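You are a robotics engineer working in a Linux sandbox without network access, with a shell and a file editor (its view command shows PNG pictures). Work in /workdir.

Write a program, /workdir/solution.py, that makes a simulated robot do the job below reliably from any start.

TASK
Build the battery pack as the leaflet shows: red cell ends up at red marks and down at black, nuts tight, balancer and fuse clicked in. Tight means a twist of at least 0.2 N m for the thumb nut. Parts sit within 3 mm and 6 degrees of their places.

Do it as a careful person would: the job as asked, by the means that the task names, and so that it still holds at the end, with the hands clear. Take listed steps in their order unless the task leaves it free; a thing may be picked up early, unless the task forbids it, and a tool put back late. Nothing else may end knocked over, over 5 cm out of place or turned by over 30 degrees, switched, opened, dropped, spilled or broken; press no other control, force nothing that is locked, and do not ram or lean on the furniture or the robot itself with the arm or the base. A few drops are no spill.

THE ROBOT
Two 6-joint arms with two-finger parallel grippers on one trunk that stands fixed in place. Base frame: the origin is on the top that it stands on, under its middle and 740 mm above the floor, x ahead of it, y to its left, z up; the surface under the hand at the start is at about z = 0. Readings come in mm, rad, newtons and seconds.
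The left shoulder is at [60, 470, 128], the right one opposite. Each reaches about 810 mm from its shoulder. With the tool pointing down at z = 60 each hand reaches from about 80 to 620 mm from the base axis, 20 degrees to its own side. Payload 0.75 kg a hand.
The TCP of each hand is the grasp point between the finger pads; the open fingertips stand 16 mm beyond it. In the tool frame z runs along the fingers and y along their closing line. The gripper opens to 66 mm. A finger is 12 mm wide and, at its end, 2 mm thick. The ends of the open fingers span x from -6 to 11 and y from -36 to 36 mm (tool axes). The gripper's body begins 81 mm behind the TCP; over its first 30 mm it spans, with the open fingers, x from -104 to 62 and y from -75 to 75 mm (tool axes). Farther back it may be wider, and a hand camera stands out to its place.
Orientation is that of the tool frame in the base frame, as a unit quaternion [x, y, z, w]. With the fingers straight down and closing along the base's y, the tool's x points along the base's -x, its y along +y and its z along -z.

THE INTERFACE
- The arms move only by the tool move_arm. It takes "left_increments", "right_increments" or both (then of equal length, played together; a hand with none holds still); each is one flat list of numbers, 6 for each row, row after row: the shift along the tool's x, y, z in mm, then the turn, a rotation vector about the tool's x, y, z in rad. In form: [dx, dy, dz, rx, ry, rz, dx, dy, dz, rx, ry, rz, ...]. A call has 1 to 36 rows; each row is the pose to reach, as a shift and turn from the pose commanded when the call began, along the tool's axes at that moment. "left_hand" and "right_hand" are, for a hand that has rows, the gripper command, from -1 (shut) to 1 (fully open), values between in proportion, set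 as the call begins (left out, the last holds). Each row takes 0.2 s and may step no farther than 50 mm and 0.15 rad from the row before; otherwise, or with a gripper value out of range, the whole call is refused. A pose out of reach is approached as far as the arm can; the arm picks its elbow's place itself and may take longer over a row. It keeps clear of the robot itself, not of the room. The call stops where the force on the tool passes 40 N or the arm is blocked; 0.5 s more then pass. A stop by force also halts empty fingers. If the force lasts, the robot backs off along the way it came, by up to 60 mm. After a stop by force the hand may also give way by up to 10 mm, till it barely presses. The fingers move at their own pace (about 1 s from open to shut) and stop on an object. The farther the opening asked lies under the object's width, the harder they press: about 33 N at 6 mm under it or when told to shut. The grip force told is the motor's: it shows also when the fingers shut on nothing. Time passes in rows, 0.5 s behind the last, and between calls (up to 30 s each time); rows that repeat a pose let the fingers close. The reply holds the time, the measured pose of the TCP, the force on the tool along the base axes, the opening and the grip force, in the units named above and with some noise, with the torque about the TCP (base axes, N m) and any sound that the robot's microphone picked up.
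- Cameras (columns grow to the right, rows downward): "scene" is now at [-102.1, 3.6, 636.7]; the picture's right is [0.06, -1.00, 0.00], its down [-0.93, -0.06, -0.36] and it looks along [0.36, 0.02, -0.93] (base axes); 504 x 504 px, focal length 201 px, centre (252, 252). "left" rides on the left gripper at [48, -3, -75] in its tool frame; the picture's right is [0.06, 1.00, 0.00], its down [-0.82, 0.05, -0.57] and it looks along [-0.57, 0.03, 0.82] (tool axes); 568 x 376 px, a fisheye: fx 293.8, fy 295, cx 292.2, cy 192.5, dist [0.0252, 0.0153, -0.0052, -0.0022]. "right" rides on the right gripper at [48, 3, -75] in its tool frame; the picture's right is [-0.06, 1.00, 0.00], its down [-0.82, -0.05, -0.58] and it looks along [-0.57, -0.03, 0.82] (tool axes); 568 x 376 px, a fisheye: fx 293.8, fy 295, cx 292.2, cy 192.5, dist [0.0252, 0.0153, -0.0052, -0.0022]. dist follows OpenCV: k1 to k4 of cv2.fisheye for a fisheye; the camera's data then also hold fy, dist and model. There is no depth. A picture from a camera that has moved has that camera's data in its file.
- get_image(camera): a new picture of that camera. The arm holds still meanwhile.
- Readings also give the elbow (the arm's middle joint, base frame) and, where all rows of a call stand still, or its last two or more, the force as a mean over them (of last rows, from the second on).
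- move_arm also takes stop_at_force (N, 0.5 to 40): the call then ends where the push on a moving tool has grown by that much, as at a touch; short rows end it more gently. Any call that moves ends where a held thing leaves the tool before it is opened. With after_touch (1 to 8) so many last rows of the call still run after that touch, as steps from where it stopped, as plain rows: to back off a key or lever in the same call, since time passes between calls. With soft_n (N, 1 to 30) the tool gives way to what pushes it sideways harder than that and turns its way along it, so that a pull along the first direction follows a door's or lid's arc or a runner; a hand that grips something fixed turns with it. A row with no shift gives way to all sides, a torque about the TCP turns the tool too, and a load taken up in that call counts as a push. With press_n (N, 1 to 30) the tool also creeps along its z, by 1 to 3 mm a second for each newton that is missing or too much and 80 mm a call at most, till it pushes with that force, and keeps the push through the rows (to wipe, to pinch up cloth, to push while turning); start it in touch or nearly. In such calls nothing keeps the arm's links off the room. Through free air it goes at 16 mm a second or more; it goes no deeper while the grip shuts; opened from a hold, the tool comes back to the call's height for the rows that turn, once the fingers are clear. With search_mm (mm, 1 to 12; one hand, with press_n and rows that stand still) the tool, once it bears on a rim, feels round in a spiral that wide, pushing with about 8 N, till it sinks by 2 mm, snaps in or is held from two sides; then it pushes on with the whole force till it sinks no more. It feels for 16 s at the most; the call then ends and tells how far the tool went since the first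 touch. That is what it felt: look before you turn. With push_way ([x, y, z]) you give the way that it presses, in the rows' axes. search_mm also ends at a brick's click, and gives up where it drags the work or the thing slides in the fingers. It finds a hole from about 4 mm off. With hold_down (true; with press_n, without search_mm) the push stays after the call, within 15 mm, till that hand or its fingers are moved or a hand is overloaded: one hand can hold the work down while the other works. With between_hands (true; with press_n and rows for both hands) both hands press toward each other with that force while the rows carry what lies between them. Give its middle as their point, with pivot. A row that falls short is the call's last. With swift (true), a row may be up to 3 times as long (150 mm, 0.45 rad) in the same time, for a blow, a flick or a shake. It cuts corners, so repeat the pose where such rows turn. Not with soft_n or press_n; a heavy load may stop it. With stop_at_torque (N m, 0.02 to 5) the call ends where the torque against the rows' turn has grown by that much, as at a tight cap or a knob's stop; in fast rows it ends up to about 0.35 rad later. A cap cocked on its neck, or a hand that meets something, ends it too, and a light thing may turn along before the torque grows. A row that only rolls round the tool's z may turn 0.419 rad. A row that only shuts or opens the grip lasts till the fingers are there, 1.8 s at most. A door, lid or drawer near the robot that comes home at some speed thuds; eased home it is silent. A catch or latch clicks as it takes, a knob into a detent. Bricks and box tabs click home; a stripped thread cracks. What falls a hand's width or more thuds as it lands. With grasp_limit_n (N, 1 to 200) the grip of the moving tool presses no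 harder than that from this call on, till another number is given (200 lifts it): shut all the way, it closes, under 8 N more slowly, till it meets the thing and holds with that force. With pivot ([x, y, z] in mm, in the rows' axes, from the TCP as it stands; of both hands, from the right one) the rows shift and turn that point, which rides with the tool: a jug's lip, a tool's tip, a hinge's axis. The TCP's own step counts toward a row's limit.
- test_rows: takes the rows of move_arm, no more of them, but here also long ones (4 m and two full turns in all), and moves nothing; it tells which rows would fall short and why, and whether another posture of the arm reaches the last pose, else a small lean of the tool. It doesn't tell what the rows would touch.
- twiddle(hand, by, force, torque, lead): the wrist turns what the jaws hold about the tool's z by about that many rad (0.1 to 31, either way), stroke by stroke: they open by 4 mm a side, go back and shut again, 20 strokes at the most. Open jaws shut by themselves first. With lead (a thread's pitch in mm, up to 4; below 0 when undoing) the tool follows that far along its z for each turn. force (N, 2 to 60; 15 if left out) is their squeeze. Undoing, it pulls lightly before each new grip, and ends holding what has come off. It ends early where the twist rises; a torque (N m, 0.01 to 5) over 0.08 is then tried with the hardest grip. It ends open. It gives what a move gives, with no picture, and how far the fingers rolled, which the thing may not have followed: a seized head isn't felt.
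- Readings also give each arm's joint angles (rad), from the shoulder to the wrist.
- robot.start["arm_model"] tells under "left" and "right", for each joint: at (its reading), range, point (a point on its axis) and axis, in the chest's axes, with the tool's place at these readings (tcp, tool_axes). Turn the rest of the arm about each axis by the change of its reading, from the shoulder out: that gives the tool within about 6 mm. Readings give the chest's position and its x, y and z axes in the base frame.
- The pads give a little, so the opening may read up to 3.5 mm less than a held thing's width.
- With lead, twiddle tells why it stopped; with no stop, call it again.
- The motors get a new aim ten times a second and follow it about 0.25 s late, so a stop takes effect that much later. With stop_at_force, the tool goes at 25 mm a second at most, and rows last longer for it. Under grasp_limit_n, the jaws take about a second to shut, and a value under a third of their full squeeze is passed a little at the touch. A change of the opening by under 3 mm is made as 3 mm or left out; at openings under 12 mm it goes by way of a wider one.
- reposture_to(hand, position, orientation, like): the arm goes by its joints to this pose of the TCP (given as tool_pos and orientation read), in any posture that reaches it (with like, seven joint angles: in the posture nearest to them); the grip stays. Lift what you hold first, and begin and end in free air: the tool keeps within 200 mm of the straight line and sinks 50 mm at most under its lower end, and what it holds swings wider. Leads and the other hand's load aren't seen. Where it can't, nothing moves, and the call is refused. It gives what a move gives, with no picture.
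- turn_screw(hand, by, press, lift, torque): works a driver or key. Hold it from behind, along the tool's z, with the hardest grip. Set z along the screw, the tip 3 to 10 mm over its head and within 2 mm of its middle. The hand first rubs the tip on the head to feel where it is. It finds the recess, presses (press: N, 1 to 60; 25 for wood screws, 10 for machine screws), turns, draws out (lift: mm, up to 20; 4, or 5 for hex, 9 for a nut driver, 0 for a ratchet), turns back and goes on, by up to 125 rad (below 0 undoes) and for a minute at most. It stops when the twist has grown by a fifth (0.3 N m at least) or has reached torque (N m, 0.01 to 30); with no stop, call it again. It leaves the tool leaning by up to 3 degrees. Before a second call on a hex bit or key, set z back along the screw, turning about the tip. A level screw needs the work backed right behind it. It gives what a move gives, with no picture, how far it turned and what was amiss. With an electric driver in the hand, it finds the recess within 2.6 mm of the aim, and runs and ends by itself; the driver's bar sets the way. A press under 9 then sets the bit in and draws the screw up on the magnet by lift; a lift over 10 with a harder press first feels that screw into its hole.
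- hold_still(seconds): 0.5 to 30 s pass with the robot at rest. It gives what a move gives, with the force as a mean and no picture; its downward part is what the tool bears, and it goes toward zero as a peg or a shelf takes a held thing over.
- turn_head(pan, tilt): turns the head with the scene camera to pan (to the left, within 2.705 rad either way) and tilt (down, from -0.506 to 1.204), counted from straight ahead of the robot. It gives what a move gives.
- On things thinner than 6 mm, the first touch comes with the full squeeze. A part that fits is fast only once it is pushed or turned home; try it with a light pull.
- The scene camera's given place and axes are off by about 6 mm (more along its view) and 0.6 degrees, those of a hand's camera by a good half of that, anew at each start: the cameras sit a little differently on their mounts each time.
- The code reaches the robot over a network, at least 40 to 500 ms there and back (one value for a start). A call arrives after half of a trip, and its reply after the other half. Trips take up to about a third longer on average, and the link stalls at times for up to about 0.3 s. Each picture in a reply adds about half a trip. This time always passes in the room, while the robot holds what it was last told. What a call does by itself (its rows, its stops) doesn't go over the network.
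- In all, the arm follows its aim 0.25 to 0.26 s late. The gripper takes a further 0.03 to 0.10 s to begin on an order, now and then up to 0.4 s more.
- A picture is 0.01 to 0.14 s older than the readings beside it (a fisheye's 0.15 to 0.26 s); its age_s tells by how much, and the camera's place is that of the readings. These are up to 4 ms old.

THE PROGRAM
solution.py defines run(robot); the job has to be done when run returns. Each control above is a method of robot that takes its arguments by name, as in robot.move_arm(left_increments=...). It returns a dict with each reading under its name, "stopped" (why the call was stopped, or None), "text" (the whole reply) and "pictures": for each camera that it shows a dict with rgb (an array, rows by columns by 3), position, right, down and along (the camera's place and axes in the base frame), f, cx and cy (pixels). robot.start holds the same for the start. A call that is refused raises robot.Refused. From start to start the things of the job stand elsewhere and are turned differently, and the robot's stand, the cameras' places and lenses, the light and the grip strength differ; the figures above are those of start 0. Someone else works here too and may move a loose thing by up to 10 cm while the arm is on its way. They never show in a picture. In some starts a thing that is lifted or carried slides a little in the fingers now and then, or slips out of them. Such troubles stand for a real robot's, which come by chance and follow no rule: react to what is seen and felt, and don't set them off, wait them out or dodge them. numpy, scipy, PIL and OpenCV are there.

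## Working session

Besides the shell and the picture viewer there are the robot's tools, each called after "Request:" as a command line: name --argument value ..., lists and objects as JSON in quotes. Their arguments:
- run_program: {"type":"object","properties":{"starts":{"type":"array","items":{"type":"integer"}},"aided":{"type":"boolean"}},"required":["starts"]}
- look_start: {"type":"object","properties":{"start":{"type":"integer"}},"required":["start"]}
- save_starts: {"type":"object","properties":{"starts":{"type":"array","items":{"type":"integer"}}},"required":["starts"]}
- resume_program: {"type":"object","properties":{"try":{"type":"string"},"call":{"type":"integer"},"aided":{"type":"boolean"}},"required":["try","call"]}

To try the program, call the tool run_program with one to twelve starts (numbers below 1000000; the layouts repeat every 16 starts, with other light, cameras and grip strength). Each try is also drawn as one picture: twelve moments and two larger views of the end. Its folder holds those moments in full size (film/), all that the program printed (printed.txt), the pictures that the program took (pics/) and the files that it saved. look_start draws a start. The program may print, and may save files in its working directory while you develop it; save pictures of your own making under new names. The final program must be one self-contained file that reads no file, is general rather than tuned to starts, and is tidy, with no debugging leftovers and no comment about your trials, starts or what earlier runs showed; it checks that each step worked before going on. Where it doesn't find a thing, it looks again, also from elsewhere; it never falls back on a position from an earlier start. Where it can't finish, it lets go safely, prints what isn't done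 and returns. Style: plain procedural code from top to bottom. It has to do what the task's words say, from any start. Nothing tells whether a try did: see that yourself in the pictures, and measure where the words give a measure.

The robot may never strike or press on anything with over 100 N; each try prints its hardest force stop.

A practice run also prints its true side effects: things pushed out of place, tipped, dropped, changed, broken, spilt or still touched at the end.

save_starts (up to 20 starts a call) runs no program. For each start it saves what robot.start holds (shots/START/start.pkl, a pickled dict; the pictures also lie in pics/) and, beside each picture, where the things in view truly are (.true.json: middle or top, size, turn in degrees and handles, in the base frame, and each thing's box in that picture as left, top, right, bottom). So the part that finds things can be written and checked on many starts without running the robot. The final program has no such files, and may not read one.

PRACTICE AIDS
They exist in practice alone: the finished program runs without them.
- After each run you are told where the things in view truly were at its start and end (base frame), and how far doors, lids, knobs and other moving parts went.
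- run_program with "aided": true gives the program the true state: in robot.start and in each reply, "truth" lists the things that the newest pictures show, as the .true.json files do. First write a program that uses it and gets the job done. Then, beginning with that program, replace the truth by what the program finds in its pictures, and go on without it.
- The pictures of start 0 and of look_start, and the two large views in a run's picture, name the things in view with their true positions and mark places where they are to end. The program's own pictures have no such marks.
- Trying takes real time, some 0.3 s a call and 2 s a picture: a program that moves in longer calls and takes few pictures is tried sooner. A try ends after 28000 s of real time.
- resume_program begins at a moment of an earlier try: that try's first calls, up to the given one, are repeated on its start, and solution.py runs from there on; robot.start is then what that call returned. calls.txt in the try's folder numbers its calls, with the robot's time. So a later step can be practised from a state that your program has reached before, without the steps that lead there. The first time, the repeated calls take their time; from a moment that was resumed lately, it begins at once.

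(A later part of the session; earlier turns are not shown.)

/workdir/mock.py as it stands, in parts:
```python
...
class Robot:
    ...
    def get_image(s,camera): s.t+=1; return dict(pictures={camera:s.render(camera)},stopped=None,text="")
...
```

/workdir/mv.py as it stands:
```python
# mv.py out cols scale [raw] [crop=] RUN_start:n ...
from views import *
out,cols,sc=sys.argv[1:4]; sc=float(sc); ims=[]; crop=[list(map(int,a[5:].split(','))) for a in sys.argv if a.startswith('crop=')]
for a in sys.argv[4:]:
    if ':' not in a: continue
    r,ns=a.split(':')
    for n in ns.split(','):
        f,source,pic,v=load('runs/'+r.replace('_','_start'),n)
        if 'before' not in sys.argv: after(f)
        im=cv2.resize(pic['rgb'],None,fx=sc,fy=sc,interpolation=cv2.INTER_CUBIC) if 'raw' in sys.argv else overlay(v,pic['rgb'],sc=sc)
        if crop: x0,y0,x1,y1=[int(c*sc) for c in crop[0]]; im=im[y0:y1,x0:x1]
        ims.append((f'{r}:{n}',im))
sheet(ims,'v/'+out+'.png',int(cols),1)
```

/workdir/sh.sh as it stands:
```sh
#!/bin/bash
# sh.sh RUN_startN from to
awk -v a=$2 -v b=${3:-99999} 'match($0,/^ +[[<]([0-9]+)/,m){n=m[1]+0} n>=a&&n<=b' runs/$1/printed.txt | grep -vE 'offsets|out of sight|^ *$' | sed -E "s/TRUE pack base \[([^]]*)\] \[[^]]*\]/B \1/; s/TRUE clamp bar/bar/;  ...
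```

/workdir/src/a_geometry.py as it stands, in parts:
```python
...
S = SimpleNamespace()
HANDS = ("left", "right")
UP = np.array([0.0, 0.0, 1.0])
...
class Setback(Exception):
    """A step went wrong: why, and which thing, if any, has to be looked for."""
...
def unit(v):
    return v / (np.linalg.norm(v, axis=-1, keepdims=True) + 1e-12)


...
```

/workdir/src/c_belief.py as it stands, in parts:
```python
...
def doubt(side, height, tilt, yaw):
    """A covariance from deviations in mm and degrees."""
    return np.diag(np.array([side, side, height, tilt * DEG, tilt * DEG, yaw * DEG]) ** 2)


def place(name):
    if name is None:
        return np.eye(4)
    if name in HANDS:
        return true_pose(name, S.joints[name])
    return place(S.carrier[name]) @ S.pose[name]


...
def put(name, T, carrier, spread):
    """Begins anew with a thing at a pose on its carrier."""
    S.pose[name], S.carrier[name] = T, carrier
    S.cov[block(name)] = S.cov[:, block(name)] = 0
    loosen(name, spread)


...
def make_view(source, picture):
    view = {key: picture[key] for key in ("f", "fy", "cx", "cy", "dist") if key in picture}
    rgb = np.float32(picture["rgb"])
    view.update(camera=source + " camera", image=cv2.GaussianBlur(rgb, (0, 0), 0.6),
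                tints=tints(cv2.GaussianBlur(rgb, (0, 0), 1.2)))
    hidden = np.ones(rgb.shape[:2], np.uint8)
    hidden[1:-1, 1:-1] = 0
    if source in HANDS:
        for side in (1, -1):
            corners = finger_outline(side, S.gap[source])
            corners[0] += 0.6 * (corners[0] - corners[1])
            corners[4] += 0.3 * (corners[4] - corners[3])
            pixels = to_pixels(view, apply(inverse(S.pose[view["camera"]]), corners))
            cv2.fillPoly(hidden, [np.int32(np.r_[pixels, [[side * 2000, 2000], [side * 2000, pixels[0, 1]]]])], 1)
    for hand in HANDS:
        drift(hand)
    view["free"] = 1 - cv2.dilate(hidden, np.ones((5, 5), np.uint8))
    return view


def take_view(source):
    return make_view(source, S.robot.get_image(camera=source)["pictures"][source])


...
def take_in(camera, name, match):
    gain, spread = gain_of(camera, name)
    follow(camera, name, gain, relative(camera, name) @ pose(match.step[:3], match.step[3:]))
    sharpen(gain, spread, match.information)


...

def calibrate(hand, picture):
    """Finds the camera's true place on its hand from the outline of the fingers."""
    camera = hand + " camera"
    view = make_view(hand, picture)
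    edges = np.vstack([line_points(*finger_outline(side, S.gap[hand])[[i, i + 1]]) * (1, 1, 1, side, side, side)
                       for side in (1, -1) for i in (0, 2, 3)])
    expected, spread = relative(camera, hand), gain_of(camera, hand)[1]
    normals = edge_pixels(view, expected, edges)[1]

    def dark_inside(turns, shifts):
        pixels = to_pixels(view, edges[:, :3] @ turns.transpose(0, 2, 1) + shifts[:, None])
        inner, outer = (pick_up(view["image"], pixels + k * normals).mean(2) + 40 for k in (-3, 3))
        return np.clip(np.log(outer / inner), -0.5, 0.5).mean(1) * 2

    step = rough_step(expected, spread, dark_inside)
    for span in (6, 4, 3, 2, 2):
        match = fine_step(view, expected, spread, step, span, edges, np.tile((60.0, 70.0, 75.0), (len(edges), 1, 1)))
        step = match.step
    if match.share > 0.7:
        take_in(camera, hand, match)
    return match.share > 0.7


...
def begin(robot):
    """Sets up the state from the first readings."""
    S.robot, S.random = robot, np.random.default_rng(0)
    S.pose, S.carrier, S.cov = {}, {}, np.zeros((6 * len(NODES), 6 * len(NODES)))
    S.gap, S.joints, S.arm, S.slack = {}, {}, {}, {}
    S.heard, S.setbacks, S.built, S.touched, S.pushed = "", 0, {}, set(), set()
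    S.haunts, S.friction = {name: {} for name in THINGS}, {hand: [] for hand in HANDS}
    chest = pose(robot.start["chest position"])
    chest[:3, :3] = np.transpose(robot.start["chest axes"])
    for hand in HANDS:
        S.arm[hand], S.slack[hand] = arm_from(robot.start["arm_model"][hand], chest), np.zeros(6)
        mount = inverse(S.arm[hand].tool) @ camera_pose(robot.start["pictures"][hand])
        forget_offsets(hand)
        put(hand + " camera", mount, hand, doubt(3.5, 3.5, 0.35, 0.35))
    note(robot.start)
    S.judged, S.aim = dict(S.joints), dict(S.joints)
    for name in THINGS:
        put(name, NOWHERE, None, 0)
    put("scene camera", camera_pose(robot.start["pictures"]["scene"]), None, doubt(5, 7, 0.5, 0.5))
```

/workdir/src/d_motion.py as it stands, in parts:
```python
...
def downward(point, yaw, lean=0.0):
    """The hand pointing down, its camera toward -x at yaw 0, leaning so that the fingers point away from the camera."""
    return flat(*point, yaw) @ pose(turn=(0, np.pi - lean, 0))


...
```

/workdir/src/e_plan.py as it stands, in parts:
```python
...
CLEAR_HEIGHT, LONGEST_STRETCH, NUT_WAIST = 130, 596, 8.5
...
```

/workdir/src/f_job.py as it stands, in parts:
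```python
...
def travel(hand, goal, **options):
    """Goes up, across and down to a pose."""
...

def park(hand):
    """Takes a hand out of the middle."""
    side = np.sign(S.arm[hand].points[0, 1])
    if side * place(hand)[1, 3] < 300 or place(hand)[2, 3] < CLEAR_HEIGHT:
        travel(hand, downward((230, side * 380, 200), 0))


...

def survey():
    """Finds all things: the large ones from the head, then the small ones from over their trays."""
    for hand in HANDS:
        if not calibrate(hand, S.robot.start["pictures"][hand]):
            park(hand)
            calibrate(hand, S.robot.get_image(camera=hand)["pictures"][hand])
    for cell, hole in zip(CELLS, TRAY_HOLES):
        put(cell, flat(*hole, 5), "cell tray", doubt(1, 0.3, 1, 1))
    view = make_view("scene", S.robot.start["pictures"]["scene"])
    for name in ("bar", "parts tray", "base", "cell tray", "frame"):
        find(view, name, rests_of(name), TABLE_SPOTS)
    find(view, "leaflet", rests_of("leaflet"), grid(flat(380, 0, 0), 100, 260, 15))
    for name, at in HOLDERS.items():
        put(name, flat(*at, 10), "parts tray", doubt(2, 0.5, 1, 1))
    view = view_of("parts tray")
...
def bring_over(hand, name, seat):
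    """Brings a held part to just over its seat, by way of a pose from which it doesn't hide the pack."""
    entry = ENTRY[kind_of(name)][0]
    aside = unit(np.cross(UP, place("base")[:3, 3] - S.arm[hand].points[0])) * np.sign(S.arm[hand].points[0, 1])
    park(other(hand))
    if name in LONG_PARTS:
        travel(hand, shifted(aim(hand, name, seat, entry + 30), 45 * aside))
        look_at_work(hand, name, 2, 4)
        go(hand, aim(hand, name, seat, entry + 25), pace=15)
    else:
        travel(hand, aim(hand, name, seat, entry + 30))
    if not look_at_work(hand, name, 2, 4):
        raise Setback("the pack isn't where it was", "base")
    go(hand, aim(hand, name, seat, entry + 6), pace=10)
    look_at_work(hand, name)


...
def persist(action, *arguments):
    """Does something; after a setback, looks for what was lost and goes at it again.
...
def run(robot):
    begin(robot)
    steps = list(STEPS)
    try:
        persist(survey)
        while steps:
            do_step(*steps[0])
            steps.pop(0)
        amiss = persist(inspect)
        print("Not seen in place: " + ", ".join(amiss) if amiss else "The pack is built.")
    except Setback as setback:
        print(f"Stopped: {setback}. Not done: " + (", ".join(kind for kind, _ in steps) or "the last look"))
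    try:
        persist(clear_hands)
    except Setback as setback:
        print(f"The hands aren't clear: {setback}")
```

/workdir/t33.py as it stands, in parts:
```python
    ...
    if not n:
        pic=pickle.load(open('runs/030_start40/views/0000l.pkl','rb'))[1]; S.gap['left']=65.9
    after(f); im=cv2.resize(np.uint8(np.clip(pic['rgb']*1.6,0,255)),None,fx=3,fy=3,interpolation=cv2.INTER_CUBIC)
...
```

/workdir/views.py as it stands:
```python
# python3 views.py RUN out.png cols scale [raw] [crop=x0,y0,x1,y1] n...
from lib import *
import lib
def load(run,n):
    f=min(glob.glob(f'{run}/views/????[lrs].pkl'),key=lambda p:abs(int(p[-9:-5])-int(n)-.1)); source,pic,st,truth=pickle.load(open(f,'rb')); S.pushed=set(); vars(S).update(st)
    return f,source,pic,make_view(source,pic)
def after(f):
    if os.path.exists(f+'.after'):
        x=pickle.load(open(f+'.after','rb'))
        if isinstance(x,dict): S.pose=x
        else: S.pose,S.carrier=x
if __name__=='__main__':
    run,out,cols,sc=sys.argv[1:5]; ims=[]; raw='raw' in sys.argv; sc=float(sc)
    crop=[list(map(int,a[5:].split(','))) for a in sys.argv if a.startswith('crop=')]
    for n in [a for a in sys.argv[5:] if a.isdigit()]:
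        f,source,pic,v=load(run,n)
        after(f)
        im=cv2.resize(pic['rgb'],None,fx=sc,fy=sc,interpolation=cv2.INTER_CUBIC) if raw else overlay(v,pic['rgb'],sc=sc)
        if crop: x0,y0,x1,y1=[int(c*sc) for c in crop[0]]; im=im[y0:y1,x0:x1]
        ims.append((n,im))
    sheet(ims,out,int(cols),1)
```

```bash
cd /workdir && export OMP_NUM_THREADS=1; python3 - <<'E'
def sub(path,a,b,n=1):
    t=open(path).read(); assert t.count(a)==n,(path,a,t.count(a)); open(path,'w').write(t.replace(a,b))
C='src/c_belief.py'
sub(C,'''def calibrate(hand, picture):
    """Finds the camera's true place on its hand from the outline of the fingers."""
    camera = hand + " camera"
    view = make_view(hand, picture)
''','''def fit_fingers(hand, view):
    """The fit of a hand's fingers to a picture from its own camera."""
    camera = hand + " camera"
''')
sub(C,'''np.tile((60.0, 70.0, 75.0), (len(edges), 1, 1)))
        step = match.step
    if match.share > 0.7:
        take_in(camera, hand, match)
    return match.share > 0.7
''','''np.full((len(edges), 1, 3), 120.0))
        step = match.step
    return match
''')
sub(C,'doubt(3.5, 3.5, 0.35, 0.35)','doubt(4.5, 4.5, 0.35, 0.35)')
J='src/f_job.py'
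sub(J,'''def survey():
    """Finds all things: the large ones from the head, then the small ones from over their trays."""
    for hand in HANDS:
        if not calibrate(hand, S.robot.start["pictures"][hand]):
            park(hand)
            calibrate(hand, S.robot.get_image(camera=hand)["pictures"][hand])
''','''def calibrate(hand):
    """Finds the camera's true place on its hand, by the best fit of the fingers against two backgrounds."""
    views = [take_view(hand)]
    park(hand, again=True)
    views.append(take_view(hand))
    match = max((fit_fingers(hand, view) for view in views * 3), key=lambda match: match.share)
    if match.share < 0.85 - 0.03 * S.setbacks:
        raise Setback(f"the {hand} fingers can't be made out")
    take_in(hand + " camera", hand, match)


def survey():
    """Finds all things: the large ones from the head, then the small ones from over their trays."""
''')
sub(J,'''        persist(survey)
''','''        for hand in HANDS:
            persist(calibrate, hand)
        persist(survey)
''')
sub(J,'''def park(hand):
    """Takes a hand out of the middle."""
    side = np.sign(S.arm[hand].points[0, 1])
    if side * place(hand)[1, 3] < 300 or place(hand)[2, 3] < CLEAR_HEIGHT:
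        travel(hand, downward((230, side * 380, 200), 0))
''','''def aside(hand):
    return np.array([230, 380 * np.sign(S.arm[hand].points[0, 1]), 200])


def park(hand):
    """Takes a hand out of the middle."""
    if place(hand)[1, 3] / aside(hand)[1] < 0.79 or place(hand)[2, 3] < CLEAR_HEIGHT:
        travel(hand, downward(aside(hand), 0))
''')
sub(J,'''    park(hand, again=True)
''','''    travel(hand, downward(aside(hand), 0.3 * (S.setbacks % 3)))
''')
sub(J,'''    aside = unit(np.cross(UP, place("base")''','''    outward = unit(np.cross(UP, place("base")''')
sub(J,'45 * aside))','45 * outward))')
E
cat > t34.py <<'E'
from views import *
def cal(f,h,mount):
    src,pic,st,_=pickle.load(open(f,'rb')); vars(S).update(st); S.pushed=set()
    put(h+' camera',mount,h,doubt(4.5,4.5,.35,.35)); v=make_view(h,pic); out=[]
    for _ in range(3):
        m=fit_fingers(h,v); out.append((m.step[:3],m.share))
    return out
for run in sorted(sum([glob.glob(f'runs/{r}_*') for r in sys.argv[1:]],[])):
    first=pickle.load(open(run+'/views/0000l.pkl','rb'))[2]
    for h in HANDS:
        fs_=[]
        for f in sorted(glob.glob(run+f'/views/????{h[0]}.pkl'))[:4]:
            st=pickle.load(open(f,'rb'))[2]
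            if st['gap'][h]>60: fs_.append(f)
        mount=first['pose'][h+' camera']; rs=sum([cal(f,h,mount) for f in fs_],[]); best=max(rs,key=lambda r:r[1])[0]
        print(run[5:].replace('start',''),h[0],'%.0f'%np.linalg.norm(best),' '.join(f'{100*s:.0f}'+('' if np.linalg.norm(d-best)<.7 else f'!{np.linalg.norm(d-best):.0f}') for d,s in rs))
E
python3 t34.py 030 > /tmp/c1.txt & python3 t34.py 028 > /tmp/c2.txt; wait; paste /tmp/c1.txt /tmp/c2.txt
```

```text
030_40 l 13 86 86 86 98 98 98	028_28 l 3 99 99 99 100 100 100
030_40 r 4 87 87 87 98 98 99 94 95 95	028_28 r 1 87 87 87 100 100 100 98 98 98 96 96 96
030_41 l 5 99 99 99 99 99 99 100 100 100	028_29 l 5 98 98 98 100 100 99 97 97 97
030_41 r 4 98 98 98 99 99 99	028_29 r 6 96 97 96 97 96 96 93 93 93 87 87 87
030_42 l 4 94 94 94 92 92 92 95 95 95	028_30 l 6 97 96 96 99 99 99
030_42 r 9 93 93 93 97 97 97	028_30 r 5 90 89 89 93 93 93 95 95 95
030_43 l 10 95 95 95 94 94 94	028_31 l 5 100 100 100 100 100 100 97 97 97
030_43 r 3 93 93 93 100 100 100 100 100 100 97 97 97	028_31 r 3 95 95 95 95 95 95
030_44 l 6 89 89 89 97 97 97	028_32 l 3 100 100 100 98 98 98 98 98 98
030_44 r 8 79 79 80 91 91 91 88 88 88	028_32 r 5 98 98 98 95 96 96
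030_45 l 4 98 98 98 100 100 100 96 96 96	028_33 l 9 98 98 98 96 96 96 99 99 99
030_45 r 6 98 98 98 100 100 100 94 94 94 87 87 87	028_33 r 7 100 100 100 100 100 100
030_46 l 6 92 92 92 89 89 89	028_34 l 4 98 98 98 100 100 100 100 100 100
030_46 r 1 91 91 91 99 99 99 100 100 100	028_34 r 1 93 93 93 96 96 96
030_47 l 3 99 99 99 100 100 100 99 99 99	028_35 l 5 95 95 95 100 100 100 98 98 98
030_47 r 3 94 94 94 96 96 96 93 93 93 92 92 92	028_35 r 4 97 97 97 97 97 97 90 90 90 90 90 90
030_48 l 2 100 100 100 98 98 98 99 99 99	028_36 l 6 98 98 98 99 99 99 94 94 94
030_48 r 6 95 95 95 93 93 93	028_36 r 9 98 98 98 92 92 92 88 88 88 96 96 96
030_49 l 13 93 93 67!10 91 91 91 66!7 67!6 96 96 97 97	028_37 l 4 97 97 97 98 98 98 99 99 99
030_49 r 4 88 88 88 99 99 99	028_37 r 6 97 97 97 99 99 99 91 91 91 87 69!6 87
030_50 l 6 97 97 96 98 98 98 98 98 98	028_38 l 4 99 99 99 98 98 98 95 95 96
030_50 r 5 95 95 95 100 100 100	028_38 r 5 100 100 100 100 100 100
030_51 l 12 99 99 99 98 97 97 93 93 93	028_39 l 12 97 97 98 100 100 100 98 98 98
030_51 r 3 94 94 94 98 98 98 88 88 88 86 86 86	028_39 r 3 93 93 93 100 100 100
```

```bash
cd /workdir && grep -an "^---\|^Setback" runs/030_start42/printed.txt | head; W=150 ./sh.sh 030_start42 108 150 | head -90
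```

```text
45:--- 0 cell
79:--- 1 cell
114:--- 2 cell
148:--- 3 cell
183:--- 4 cell
282:Setback: the cell 3 doesn't go in
360:Setback: the cell 3 doesn't go in
367:Setback: the pack isn't where it was
377:Setback: the pack isn't where it was
387:Setback: the pack isn't where it was
 [108] l r2 t=203.4 p=[244.2, 41.1, 102.9] F=[0.9, -0.6, -3.2] gap=20 
 [109] l r2 t=204.4 p=[243.8, 41.6, 102.8] F=[5.2, -11.5, 1.8] gap=20 
 [110] l r2 t=205.4 p=[243.2, 41.3, 103.1] F=[2.4, -5.6, -2.4] gap=20 
 [111] l r4 t=206.8 p=[243.2, 40.6, 101.6] F=[-1.6, 2.8, 5.6] gap=20 
 [112] l r4 t=208.2 p=[241.7, 40.3, 96.8] F=[-1.1, 5, 3.8] gap=20 
 [113] l r4 t=209.6 p=[232.7, 38.2, 82.1] F=[-0.5, -3.6, 4.3] gap=20 
 [114] l r4 t=211 p=[232.1, 39.7, 74.7] F=[-1.7, -7.1, -0.4] gap=20 
 <115> base: 0.52 step [ 0.2 -0.2 0. -0.1 -0. -0. ] 
 <115> cell 3: 0.03 NOT SEEN step [ 0. 0. 0. -0. 0. -0.] 
 <115> cell 3: 0.04 NOT SEEN step [ 0. 0. 0. -0. 0. -0.] 
 [116] l r6 t=215.1 p=[233.3, 42.9, 98] F=[-0.5, -0.5, -5.3] gap=20 
 [117] l r9 t=217.5 p=[242.8, 40.7, 130.1] F=[-0.6, 0.2, 2.8] gap=20 
 <118> base: 0.62 step [-0.2 0.3 -0. 0.1 0. -0. ] 
 <118> cell 3: 0.17 NOT SEEN step [ 0. -0. 0. 0. 0. -0.] 
 <118> cell 3: 0.09 NOT SEEN step [ 0. -0. 0. 0. 0. -0.] 
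 [119] l r4 t=221.3 p=[242.9, 40.7, 104.3] F=[0, -1.2, 2.4] gap=20 
 <120> base: 0.71 step [-0. 0. 0.2 0. -0. 0. ] 
 <120> cell 3: 0.11 NOT SEEN step [ 0. 0. 0. -0. -0. -0.] 
 <120> cell 3: 0.12 NOT SEEN step [ 0. 0. 0. -0. -0. -0.] 
 [121] l r2 t=224.4 p=[240.9, 39.5, 102.4] F=[6.2, -12.9, -1.3] gap=20 
 [122] l r2 t=225.3 p=[241.7, 40.4, 103] F=[5, -12.4, -1.3] gap=20 
 [123] l r4 t=226.8 p=[241.6, 41.2, 98.2] F=[-2, 0.6, 0.9] gap=20 
 [124] l r4 t=228.2 p=[240.9, 38.3, 93.1] F=[0.3, -2.7, 7] gap=20 
 [125] l r5 t=229.8 p=[238.3, 36.6, 83.6] F=[-2, -2.7, 5.7] gap=20 
 <126> base: 0.63 step [ 0.3 0. -0.1 -0. -0.1 -0. ] 
 <126> cell 3: 0.14 NOT SEEN step [ 0. 0. 0. 0. -0. -0.] 
 <126> cell 3: 0.11 NOT SEEN step [ 0. 0. 0. 0. -0. -0.] 
 [127] l r4 t=232.7 p=[237.9, 37, 104.8] F=[-1.5, 0.8, -6] gap=20 
 [128] l r9 t=235.1 p=[243.6, 40.6, 130.2] F=[0.3, -1.3, 3.1] gap=20 
 <129> base: 0.55 step [-0.3 -0.1 0.4 -0. 0.1 0. ] 
 <129> cell 3: 0.05 NOT SEEN step [ 0. 0. 0. -0. 0. 0.] 
 <129> cell 3: 0.06 NOT SEEN step [ 0. 0. 0. -0. 0. 0.] 
 [130] l r4 t=238.6 p=[240.4, 40.2, 104.7] F=[-1, 0, 1.7] gap=20 
 <131> base: 0.64 step [-0. 0.4 -0. 0.1 0. 0. ] 
 <131> cell 3: 0.13 NOT SEEN step [-0. -0. -0. 0. -0. -0.] 
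 <131> cell 3: 0.17 NOT SEEN step [-0. -0. -0. 0. -0. -0.] 
 [132] l r2 t=241.4 p=[241.4, 40.5, 102.6] F=[4.6, -12.3, -1.6] gap=20 
 [133] l r4 t=242.8 p=[241.4, 40.7, 98.7] F=[0.4, -1.6, 3.3] gap=20 
 [134] l r4 t=244.2 p=[242.3, 39.9, 90] F=[-0.3, -2.2, 4.3] gap=20 
 [135] l r4 t=245.6 p=[241.2, 37.6, 85.3] F=[0, -4.4, 7.2] gap=20 
 <136> base: 0.63 step [ 0.4 -0.4 -0.1 -0.1 -0.1 -0. ] 
 <136> cell 3: 0.13 NOT SEEN step [ 0. -0. -0. -0. 0. 0.] 
 <136> cell 3: 0.10 NOT SEEN step [ 0. -0. -0. -0. 0. 0.] 
 [137] l r4 t=248.9 p=[240.8, 38.6, 105.7] F=[-0.4, -1.1, -6.2] gap=20.2 
 [138] l r9 t=251.4 p=[242.6, 41.1, 130.4] F=[0.2, -1.5, 3.1] gap=20 
 <139> base: 0.53 step [-0. -0.2 0.1 -0. -0. 0. ] 
 <139> cell 3: 0.08 NOT SEEN step [ 0. -0. 0. 0. 0. -0.] 
 <139> cell 3: 0.14 NOT SEEN step [ 0. -0. 0. 0. 0. -0.] 
 [140] l r4 t=254.1 p=[242.9, 40.4, 104.2] F=[0, -0.4, 1.9] gap=20 
 <141> base: 0.59 step [-0.2 0.2 -0.2 0.1 0. -0. ] 
 <141> cell 3: 0.11 NOT SEEN step [-0. -0. 0. -0. 0. 0.] 
 <141> cell 3: 0.12 NOT SEEN step [-0. -0. 0. -0. 0. 0.] 
 [142] l r2 t=256.3 p=[242.1, 39.9, 101.7] F=[4.8, -13, -0.7] gap=20 
 [143] l r4 t=257.7 p=[241.5, 40.7, 98.5] F=[-0.2, 1.9, 2] gap=20 
 [144] l r4 t=259.1 p=[242.8, 39.9, 89.4] F=[-0.4, -1.8, 3.9] gap=20 
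 [145] l r4 t=260.5 p=[241.6, 36.8, 84.2] F=[0.4, -4.8, 6.9] gap=20.2 
 <146> base: 0.63 step [-0.2 -0.2 0. -0.1 0. 0. ] 
 <146> cell 3: 0.12 NOT SEEN step [ 0. 0. 0. 0. -0. 0.] 
 <146> cell 3: 0.14 NOT SEEN step [ 0. 0. 0. 0. -0. 0.] 
 [147] l r4 t=263.2 p=[241.4, 37.4, 105.2] F=[-0.3, 0.1, -6] gap=20.2 
Setback: the cell 3 doesn't go in
 [148] l r9 t=266 p=[242.8, 41.6, 129.6] F=[-0.3, -2, 2.2] gap=20.2 
 <149> base: 0.54 step [ 0.1 0.2 0. 0. -0. 0. ] 
 <149> cell 3: 0.10 NOT SEEN step [ 0. 0. 0. 0. -0. 0.] 
 <149> cell 3: 0.10 NOT SEEN step [ 0. 0. 0. 0. -0. 0.] 
 [150] l r4 t=268.6 p=[241.2, 40, 105.4] F=[1, -0.6, 2.9] gap=20.2 
```

```bash
cd /workdir && export OMP_NUM_THREADS=1; sed -i 's/if match.share < 0.85 - 0.03 \* S.setbacks:/if match.share < 0.84 - 0.02 * S.setbacks:/' src/f_job.py; W=150 ./sh.sh 030_start42 90 107; python3 mv.py a 3 1.15 030_42:96,98,104,106,115,118
```

```text
 [90] l r14 {h: 0.121} t=177.7 p=[231.8, 367.6, 135.4] F=[0.7, -1, 4.7] gap=37.1 
 <91> cell tray: 0.90 step [ 1.3 1.1 0.9 0.1 -0.3 -0.2] 
 <91> cell 3: 0.83 step [-0. 0.2 -0.5 0.4 0.9 -0. ] 
 [92] l r4 t=179.8 p=[232.8, 368.5, 98.1] F=[1.4, 1.3, 3.2] gap=37.1 
 <93> cell tray: 0.95 step [ 0.1 0.5 -0.6 -0. 0.1 0.1] 
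 <93> cell 3: 0.63 step [-0. 0. -0.2 -0. -0. -0. ] 
 [94] l r2 t=181.1 p=[233.7, 370.1, 97.3] F=[-2.1, -0.1, 1.5] gap=37.1 
 [95] l r6 t=182.9 p=[235.2, 368.2, 72.9] F=[1.4, 1, 3.8] gap=37.1 
 [96] l r2 t=183.9 p=[233.8, 369.4, 70.6] F=[0.9, 0.5, 3.2] gap=37.1 
 [97] l r2 {h: -1.0} t=185.3 p=[233.9, 369.5, 70.5] F=[1.7, 0, 4.3] gap=20.2 
 [98] l r5 t=186.9 p=[232.8, 369, 96.6] F=[-1.3, 0.6, -5.3] gap=20 
 [99] l r19 t=191.7 p=[247, 36.5, 131.7] F=[1.9, -6.5, 8.1] gap=20 
 <100> base: 0.76 step [-2.7 -0.4 -1.1 0.1 0.3 0.1] 
 <100> cell 3: 0.08 NOT SEEN step [ 0. -0. 0. -0. 0. 0.] 
 <100> cell 3: 0.07 NOT SEEN step [ 0. -0. 0. -0. 0. 0.] 
 [101] l r4 t=195.5 p=[238.3, 41.6, 101.9] F=[-0.1, -4.3, 7] gap=20.2 
 <102> base: 0.68 step [-0.2 0. -0.2 0.1 -0.1 0. ] 
 <102> cell 3: 0.10 NOT SEEN step [ 0. -0. 0. -0. 0. -0.] 
 <102> cell 3: 0.10 NOT SEEN step [ 0. -0. 0. -0. 0. -0.] 
 [103] l r2 t=198.4 p=[239.2, 41.5, 101] F=[2.7, -12.8, 3.5] gap=20 
 [104] l r2 t=199.4 p=[240.3, 41.3, 101.3] F=[-2.2, -0.5, -2.5] gap=20 
 [105] l r2 t=200.4 p=[248.3, 42.5, 103.5] F=[0.4, -6.2, -1.4] gap=20 
 [106] l r2 t=201.4 p=[245.3, 42.5, 103.2] F=[-2.9, 8.6, 2.4] gap=20 
 [107] l r2 t=202.4 p=[245, 41.4, 102.9] F=[-1.8, 7.4, 1.3] gap=20 
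```

View /workdir/v/a.png

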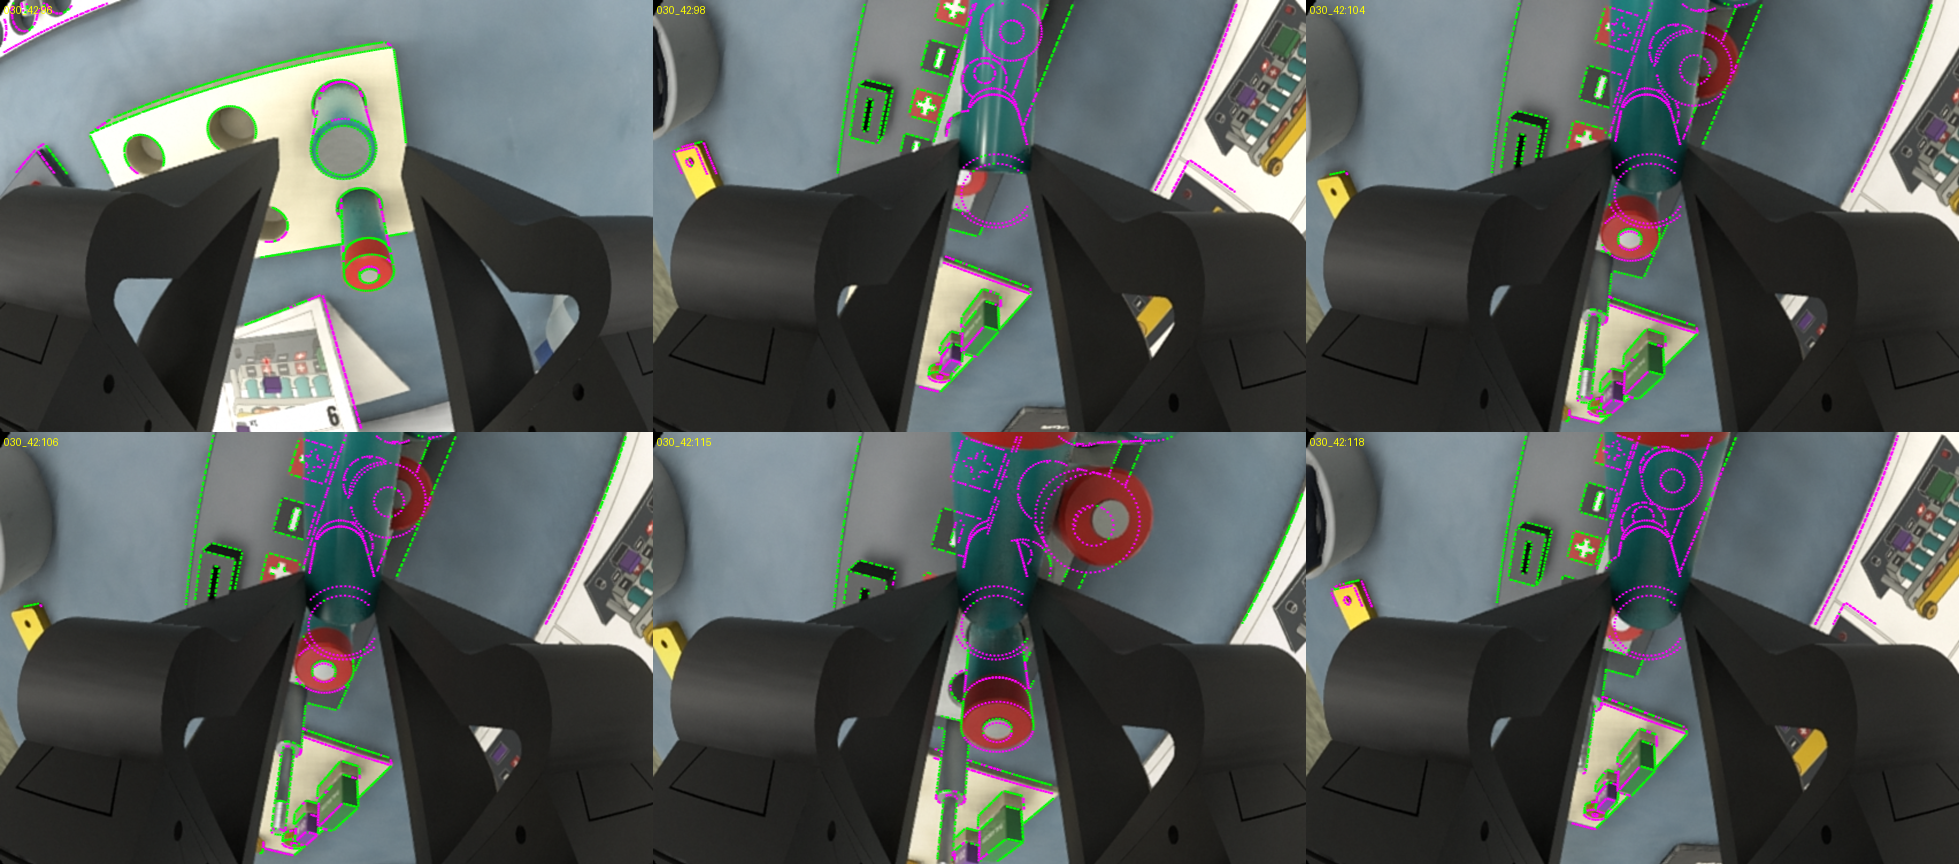

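```bash
cd /workdir && python3 - <<'E'
import pickle,numpy as np
log=pickle.load(open('runs/030_start42/calls.pkl','rb'))
for n,f,k,o in log:
    if 96<=n<=103:
        p=np.array(o['left_tool_pos']); c=[t for t in o.get('truth') or [] if t['name']=='round cell']
        t=min(c,key=lambda t:np.linalg.norm(t['centre']-p)) if c else None
        print(n,p,o['left_grasp_force'],o['left_finger_gap'],t and (t['centre'],t['tilt'],t['foot_top_z']),o.get('heard'))
for n in (100,102):
    tr=pickle.load(open(f'runs/030_start42/views/{n:04d}l.pkl','rb'))[3]; print(n,[(t['centre'],t['tilt']) for t in tr if t['name']=='round cell'])
n,f,k,o=[l for l in log if l[0]==99][0]; print(np.array(k['left_increments']).reshape(-1,6).round(2))
E
ls runs/030_start42/film
```

```text
96 [233.8 369.4  70.6] 0.0 37.1 ([230.0, 366.0, 40.0], 180, [5.0, 75.0]) None
97 [233.9 369.5  70.5] 22.8 20.2 ([231.0, 366.0, 40.0], 180, [5.0, 75.0]) None
98 [232.8 369.   96.6] 21.7 20.0 ([229.0, 366.0, 50.0], 180, [15.0, 85.0]) None
99 [247.   36.5 131.7] 21.8 20.0 ([234.0, 60.0, 104.0], 118, [75.0, 133.0]) None
101 [238.3  41.6 101.9] 22.8 20.2 ([224.0, 67.0, 97.0], 76, [74.0, 119.0]) None
103 [239.2  41.5 101. ] 22.3 20.0 ([225.0, 66.0, 97.0], 73, [73.0, 121.0]) None
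100 [([236.0, 65.0, 50.0], 2), ([234.0, 60.0, 104.0], 118), ([236.0, 126.0, 50.0], 0), ([236.0, 98.0, 51.0], 176), ([236.0, 6.0, 50.0], 0), ([285.0, 353.0, 40.0], 0)]
102 [([237.0, 68.0, 50.0], 3), ([224.0, 67.0, 97.0], 76), ([236.0, 126.0, 50.0], 0), ([236.0, 96.0, 50.0], 180), ([236.0, 6.0, 50.0], 0), ([285.0, 353.0, 40.0], 0)]
[[ 7.2000e-01  1.4300e+00 -3.2880e+01 -0.0000e+00 -0.0000e+00 -0.0000e+00]
 [ 1.4800e+00  2.2900e+00 -6.5720e+01 -0.0000e+00  0.0000e+00 -0.0000e+00]
 [ 2.2100e+00  3.4800e+00 -9.8570e+01 -0.0000e+00  0.0000e+00 -0.0000e+00]
 [ 2.2100e+00  3.4800e+00 -9.8570e+01 -0.0000e+00  0.0000e+00 -0.0000e+00]
 [-1.5380e+01 -2.2750e+01 -9.4920e+01 -0.0000e+00  2.0000e-02  6.0000e-02]
 [-3.0620e+01 -4.8580e+01 -9.5680e+01  0.0000e+00  2.0000e-02  1.3000e-01]
 [-4.5870e+01 -7.4350e+01 -9.6420e+01  0.0000e+00  2.0000e-02  2.1000e-01]
 [-6.1100e+01 -1.0009e+02 -9.7140e+01  0.0000e+00  2.0000e-02  2.9000e-01]
 [-7.5610e+01 -1.2544e+02 -9.7870e+01  0.0000e+00  2.0000e-02  3.6000e-01]
 [-9.0850e+01 -1.5108e+02 -9.8570e+01  0.0000e+00  2.0000e-02  4.3000e-01]
 [-1.0609e+02 -1.7670e+02 -9.9270e+01  1.0000e-02  2.0000e-02  5.1000e-01]
 [-1.2132e+02 -2.0230e+02 -9.9960e+01  1.0000e-02  2.0000e-02  5.8000e-01]
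 [-1.3670e+02 -2.2764e+02 -1.0063e+02  1.0000e-02  2.0000e-02  6.5000e-01]
 [-1.5175e+02 -2.5343e+02 -1.0132e+02  1.0000e-02  2.0000e-02  7.3000e-01]
 [-1.6707e+02 -2.7879e+02 -1.0198e+02  1.0000e-02  2.0000e-02  8.0000e-01]
 [-1.6707e+02 -2.7879e+02 -1.0198e+02  1.0000e-02  2.0000e-02  8.0000e-01]
 [-1.6532e+02 -2.7850e+02 -6.4910e+01  1.0000e-02  3.0000e-02  8.0000e-01]
 [-1.6500e+02 -2.7925e+02 -3.1820e+01  1.0000e-02  3.0000e-02  8.0000e-01]
 [-1.6500e+02 -2.7925e+02 -3.1820e+01  1.0000e-02  3.0000e-02  8.0000e-01]]
00_0s.png
01_56s.png
02_80s.png
03_111s.png
04_138s.png
05_178s.png
06_227s.png
07_283s.png
08_337s.png
09_396s.png
10_493s.png
11_596s.png
```

```bash
cd /workdir; ls; wc -l src/*; cat build.py; cat hooks.py; cat dev1.py
```

```text
__pycache__
an1.py
an10.py
an11.py
an2.py
an3.py
an4.py
an5.py
an6.py
an7.py
an8.py
an9.pkl
an9.py
ba0.py
brief.sh
build.py
cal.py
cal2.py
cal3.pkl
cal3.py
cal3b.py
cal4.pkl
cal4.py
cal5.pkl
cal5.py
dev.py
dev1.py
exp1.py
exp10.py
exp2.py
exp3.py
exp4.py
exp5.py
exp6.py
exp7.py
exp8.py
exp9.py
fing.py
fing2.py
gs.py
hooks.py
kin.py
lf.py
lf2.py
lib.py
mock.py
mont.py
mq.sh
mv.py
pics
rect.py
runs
sh.sh
short.py
shots
show.py
solution.py
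src
src_old1
src_old2
src_old3
src_old4
src_old5
src_old6
src_old7
src_old8
st.py
start0
t1.py
t10.py
t11.py
t12.py
t13.py
t13b.py
t14.py
t15.py
t16.py
t17.py
t18.py
t19.py
t2.py
t20.py
t21.py
t22.py
t23.py
t24.py
t25.py
t26.py
t27.py
t28.py
t29.py
t3.py
t30.py
t31.py
t32.py
t33.py
t34.py
t4.py
t5.py
t6.py
t7.py
t8.py
t9.py
tv.py
v
views.py
z.py
  291 src/a_geometry.py
   88 src/b_parts.py
  375 src/c_belief.py
  205 src/d_motion.py
  181 src/e_plan.py
  666 src/f_job.py
 1806 total
import sys,glob
parts=sorted(glob.glob('/workdir/src/[a-y]_*.py'))
text=''.join(open(p).read() for p in parts)
for extra in sys.argv[1:]: text+='\n\n'+open(extra).read()
open('/workdir/solution.py','w').write(text)
# ---- development hooks
import pickle,time,os,sys,traceback,glob
np.set_printoptions(precision=1,suppress=True,linewidth=200)
DEV=SimpleNamespace(calls=0,views=[],log=[],t0=time.time(),truth=None,quiet=False)
def snapshot(): return {k:(dict(v) if isinstance(v,dict) else v.copy() if isinstance(v,np.ndarray) else v) for k,v in vars(S).items() if k not in('robot','reply')}
def mark(tag):
    pickle.dump((DEV.calls,snapshot()),open(f'mark_{tag}.pkl','wb')); print(f'== mark {tag} call {DEV.calls} t={S.reply.get("time_s")} real={time.time()-DEV.t0:.0f}')
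def restore(path,robot):
    DEV.calls,st=pickle.load(open(path,"rb")); S.pushed=set(); vars(S).update(st); S.robot=robot; note(robot.start)
def resume(robot):
    """restores the newest mark whose readings match this start; returns its tag"""
    for path in sorted(glob.glob('/workdir/runs/*/mark_*.pkl'),key=os.path.getmtime,reverse=True):
        st=pickle.load(open(path,'rb'))[1]
        if 'read' in st: continue
        S.arm=st['arm']
        if all(np.linalg.norm(forward(h,st['joints'][h])[0][:3,3]-robot.start[h+'_tool_pos'])<2.5 for h in HANDS):
            print('resumed',path); restore(path,robot); return path.split('mark_')[1][:-4]
    raise RuntimeError('no mark '+str([robot.start[h+'_tool_pos'] for h in HANDS])+str(len(glob.glob('/workdir/runs/*/mark_*.pkl'))))
def six(d): return np.r_[d[:3],d[3:]/DEG]
class Spy:
    def __init__(s,r): s.r=r; s.start=r.start; s.Refused=r.Refused
    def __getattr__(s,n):
        f=getattr(s.r,n)
        def g(**k):
            if time.time()-DEV.t0>4200: raise TimeoutError('dev limit')
            out=f(**k); DEV.calls+=1
            if out.get('truth'): DEV.truth=out['truth']
            if n!='get_image':
                h='left' if 'left_increments' in k or k.get('hand')=='left' else 'right'
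                opts={a:b for a,b in k.items() if not a.endswith('increments')}
                extra=[l for l in out['text'].split('\n') if not l.startswith(('left','right','time','chest','head'))]
                DEV.log.append((DEV.calls,n,k,{a:b for a,b in out.items() if a!='pictures'}))
                print(f"   [{DEV.calls}] {n[:4]} {h[0]} r{len(k.get(h+'_increments',[]))//6} {opts or ''} t={out['time_s']} p={out[h+'_tool_pos']} F={out[h+'_contact_force']} gap={out[h+'_finger_gap']} {out['stopped'] or ''} {' '.join(extra)[:300]}")
            return out
        return g
_make_view=make_view
def make_view(source,picture):
    v=_make_view(source,picture); v['n']=DEV.calls
    os.makedirs('views',exist_ok=True); v['file']=f'views/{DEV.calls:04d}{source[0]}.pkl'
    pickle.dump((source,picture,snapshot(),DEV.truth),open(v['file'],'wb'))
    return v
_see=see;_fit=fit
def fit(view,name,search=True):
    r=_fit(view,name,search); DEV.share=r.share if r else None; return r
def see(view,name,*a,**k):
    if not view.get('said'): view['said']=1; h=view['camera'][:-7]; h in HANDS and print(f"   <{view['n']}> {h} offsets",S.pose[h]/DEG)
    before=relative(view['camera'],name); t=time.time(); r=_see(view,name,*a,**k)
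    d=apart(np.eye(4),inverse(before)@relative(view['camera'],name))
    if DEV.share is not None: print(f"   <{view['n']}> {name}: {DEV.share:.2f} {'' if r else 'NOT SEEN'} step {six(d)} ({time.time()-t:.1f}s)")
    else: print(f"   <{view['n']}> {name}: out of sight")
    pickle.dump((dict(S.pose),dict(S.carrier)),open(view['file']+'.after','wb'))
    return r
def guarded(body):
    def run(robot):
        try: body(Spy(robot))
        except Exception: traceback.print_exc(file=sys.stdout)
        finally:
            pickle.dump(DEV.log,open('calls.pkl','wb')); print(' '*1900); print('real',round(time.time()-DEV.t0),'calls',DEV.calls)
    return run
def tell(kinds):
    out=[]
    for t in DEV.truth or []:
        if t.get('name') in kinds: out.append(f"{t['name'].split()[-1]} {t['centre']} {t['foot_top_z']} {t['yaw']} {t['tilt']}")
    if out: print('  TRUE','; '.join(out).replace('.0',''))
_do_step=do_step
def do_step(kind,seat):
    DEV.step=getattr(DEV,'step',-1)+1
    print('---',DEV.step,kind); _do_step(kind,seat); mark(DEV.step)
    if kind in('nut','tight nuts','balancer','fuse'): tell(('thumb nut','pack base','clamp bar','balancer module','fuse'))
_turn_nut=turn_nut
def turn_nut(hand,nut,angle,pace,twist):
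    if pace<0.1: tell(('thumb nut','pack base'))
    r=_turn_nut(hand,nut,angle,pace,twist)
    print(f"TURN {nut} lim {twist:.2f} stop {r} twist {S.reply[hand+'_wrist_torque'][2]-np.mean(S.friction[hand] or [0]):.2f} count {S.pose[nut][2,3]:.2f}"); return r
_seen_height=seen_height
def seen_height(view,nut):
    h=_seen_height(view,nut); print(f'HEIGHT {h} {S.pose[nut][2,3]:.1f}'); return h
_find=find
def find(view,name,*a,**k):
    t=time.time(); r=_find(view,name,*a,**k); print(f"   <{view['n']}> FIND {name} {r} {place(name)[:3,3]} ({time.time()-t:.1f}s)"); return r
_run=run
def body(robot):
    if robot.start['time_s']==0: return _run(robot)
    global begin,survey,STEPS
    DEV.step=int(resume(robot)); begin=lambda r:None; survey=lambda:None; STEPS=STEPS[DEV.step+1:]
    _run(robot)
run=guarded(body)
```

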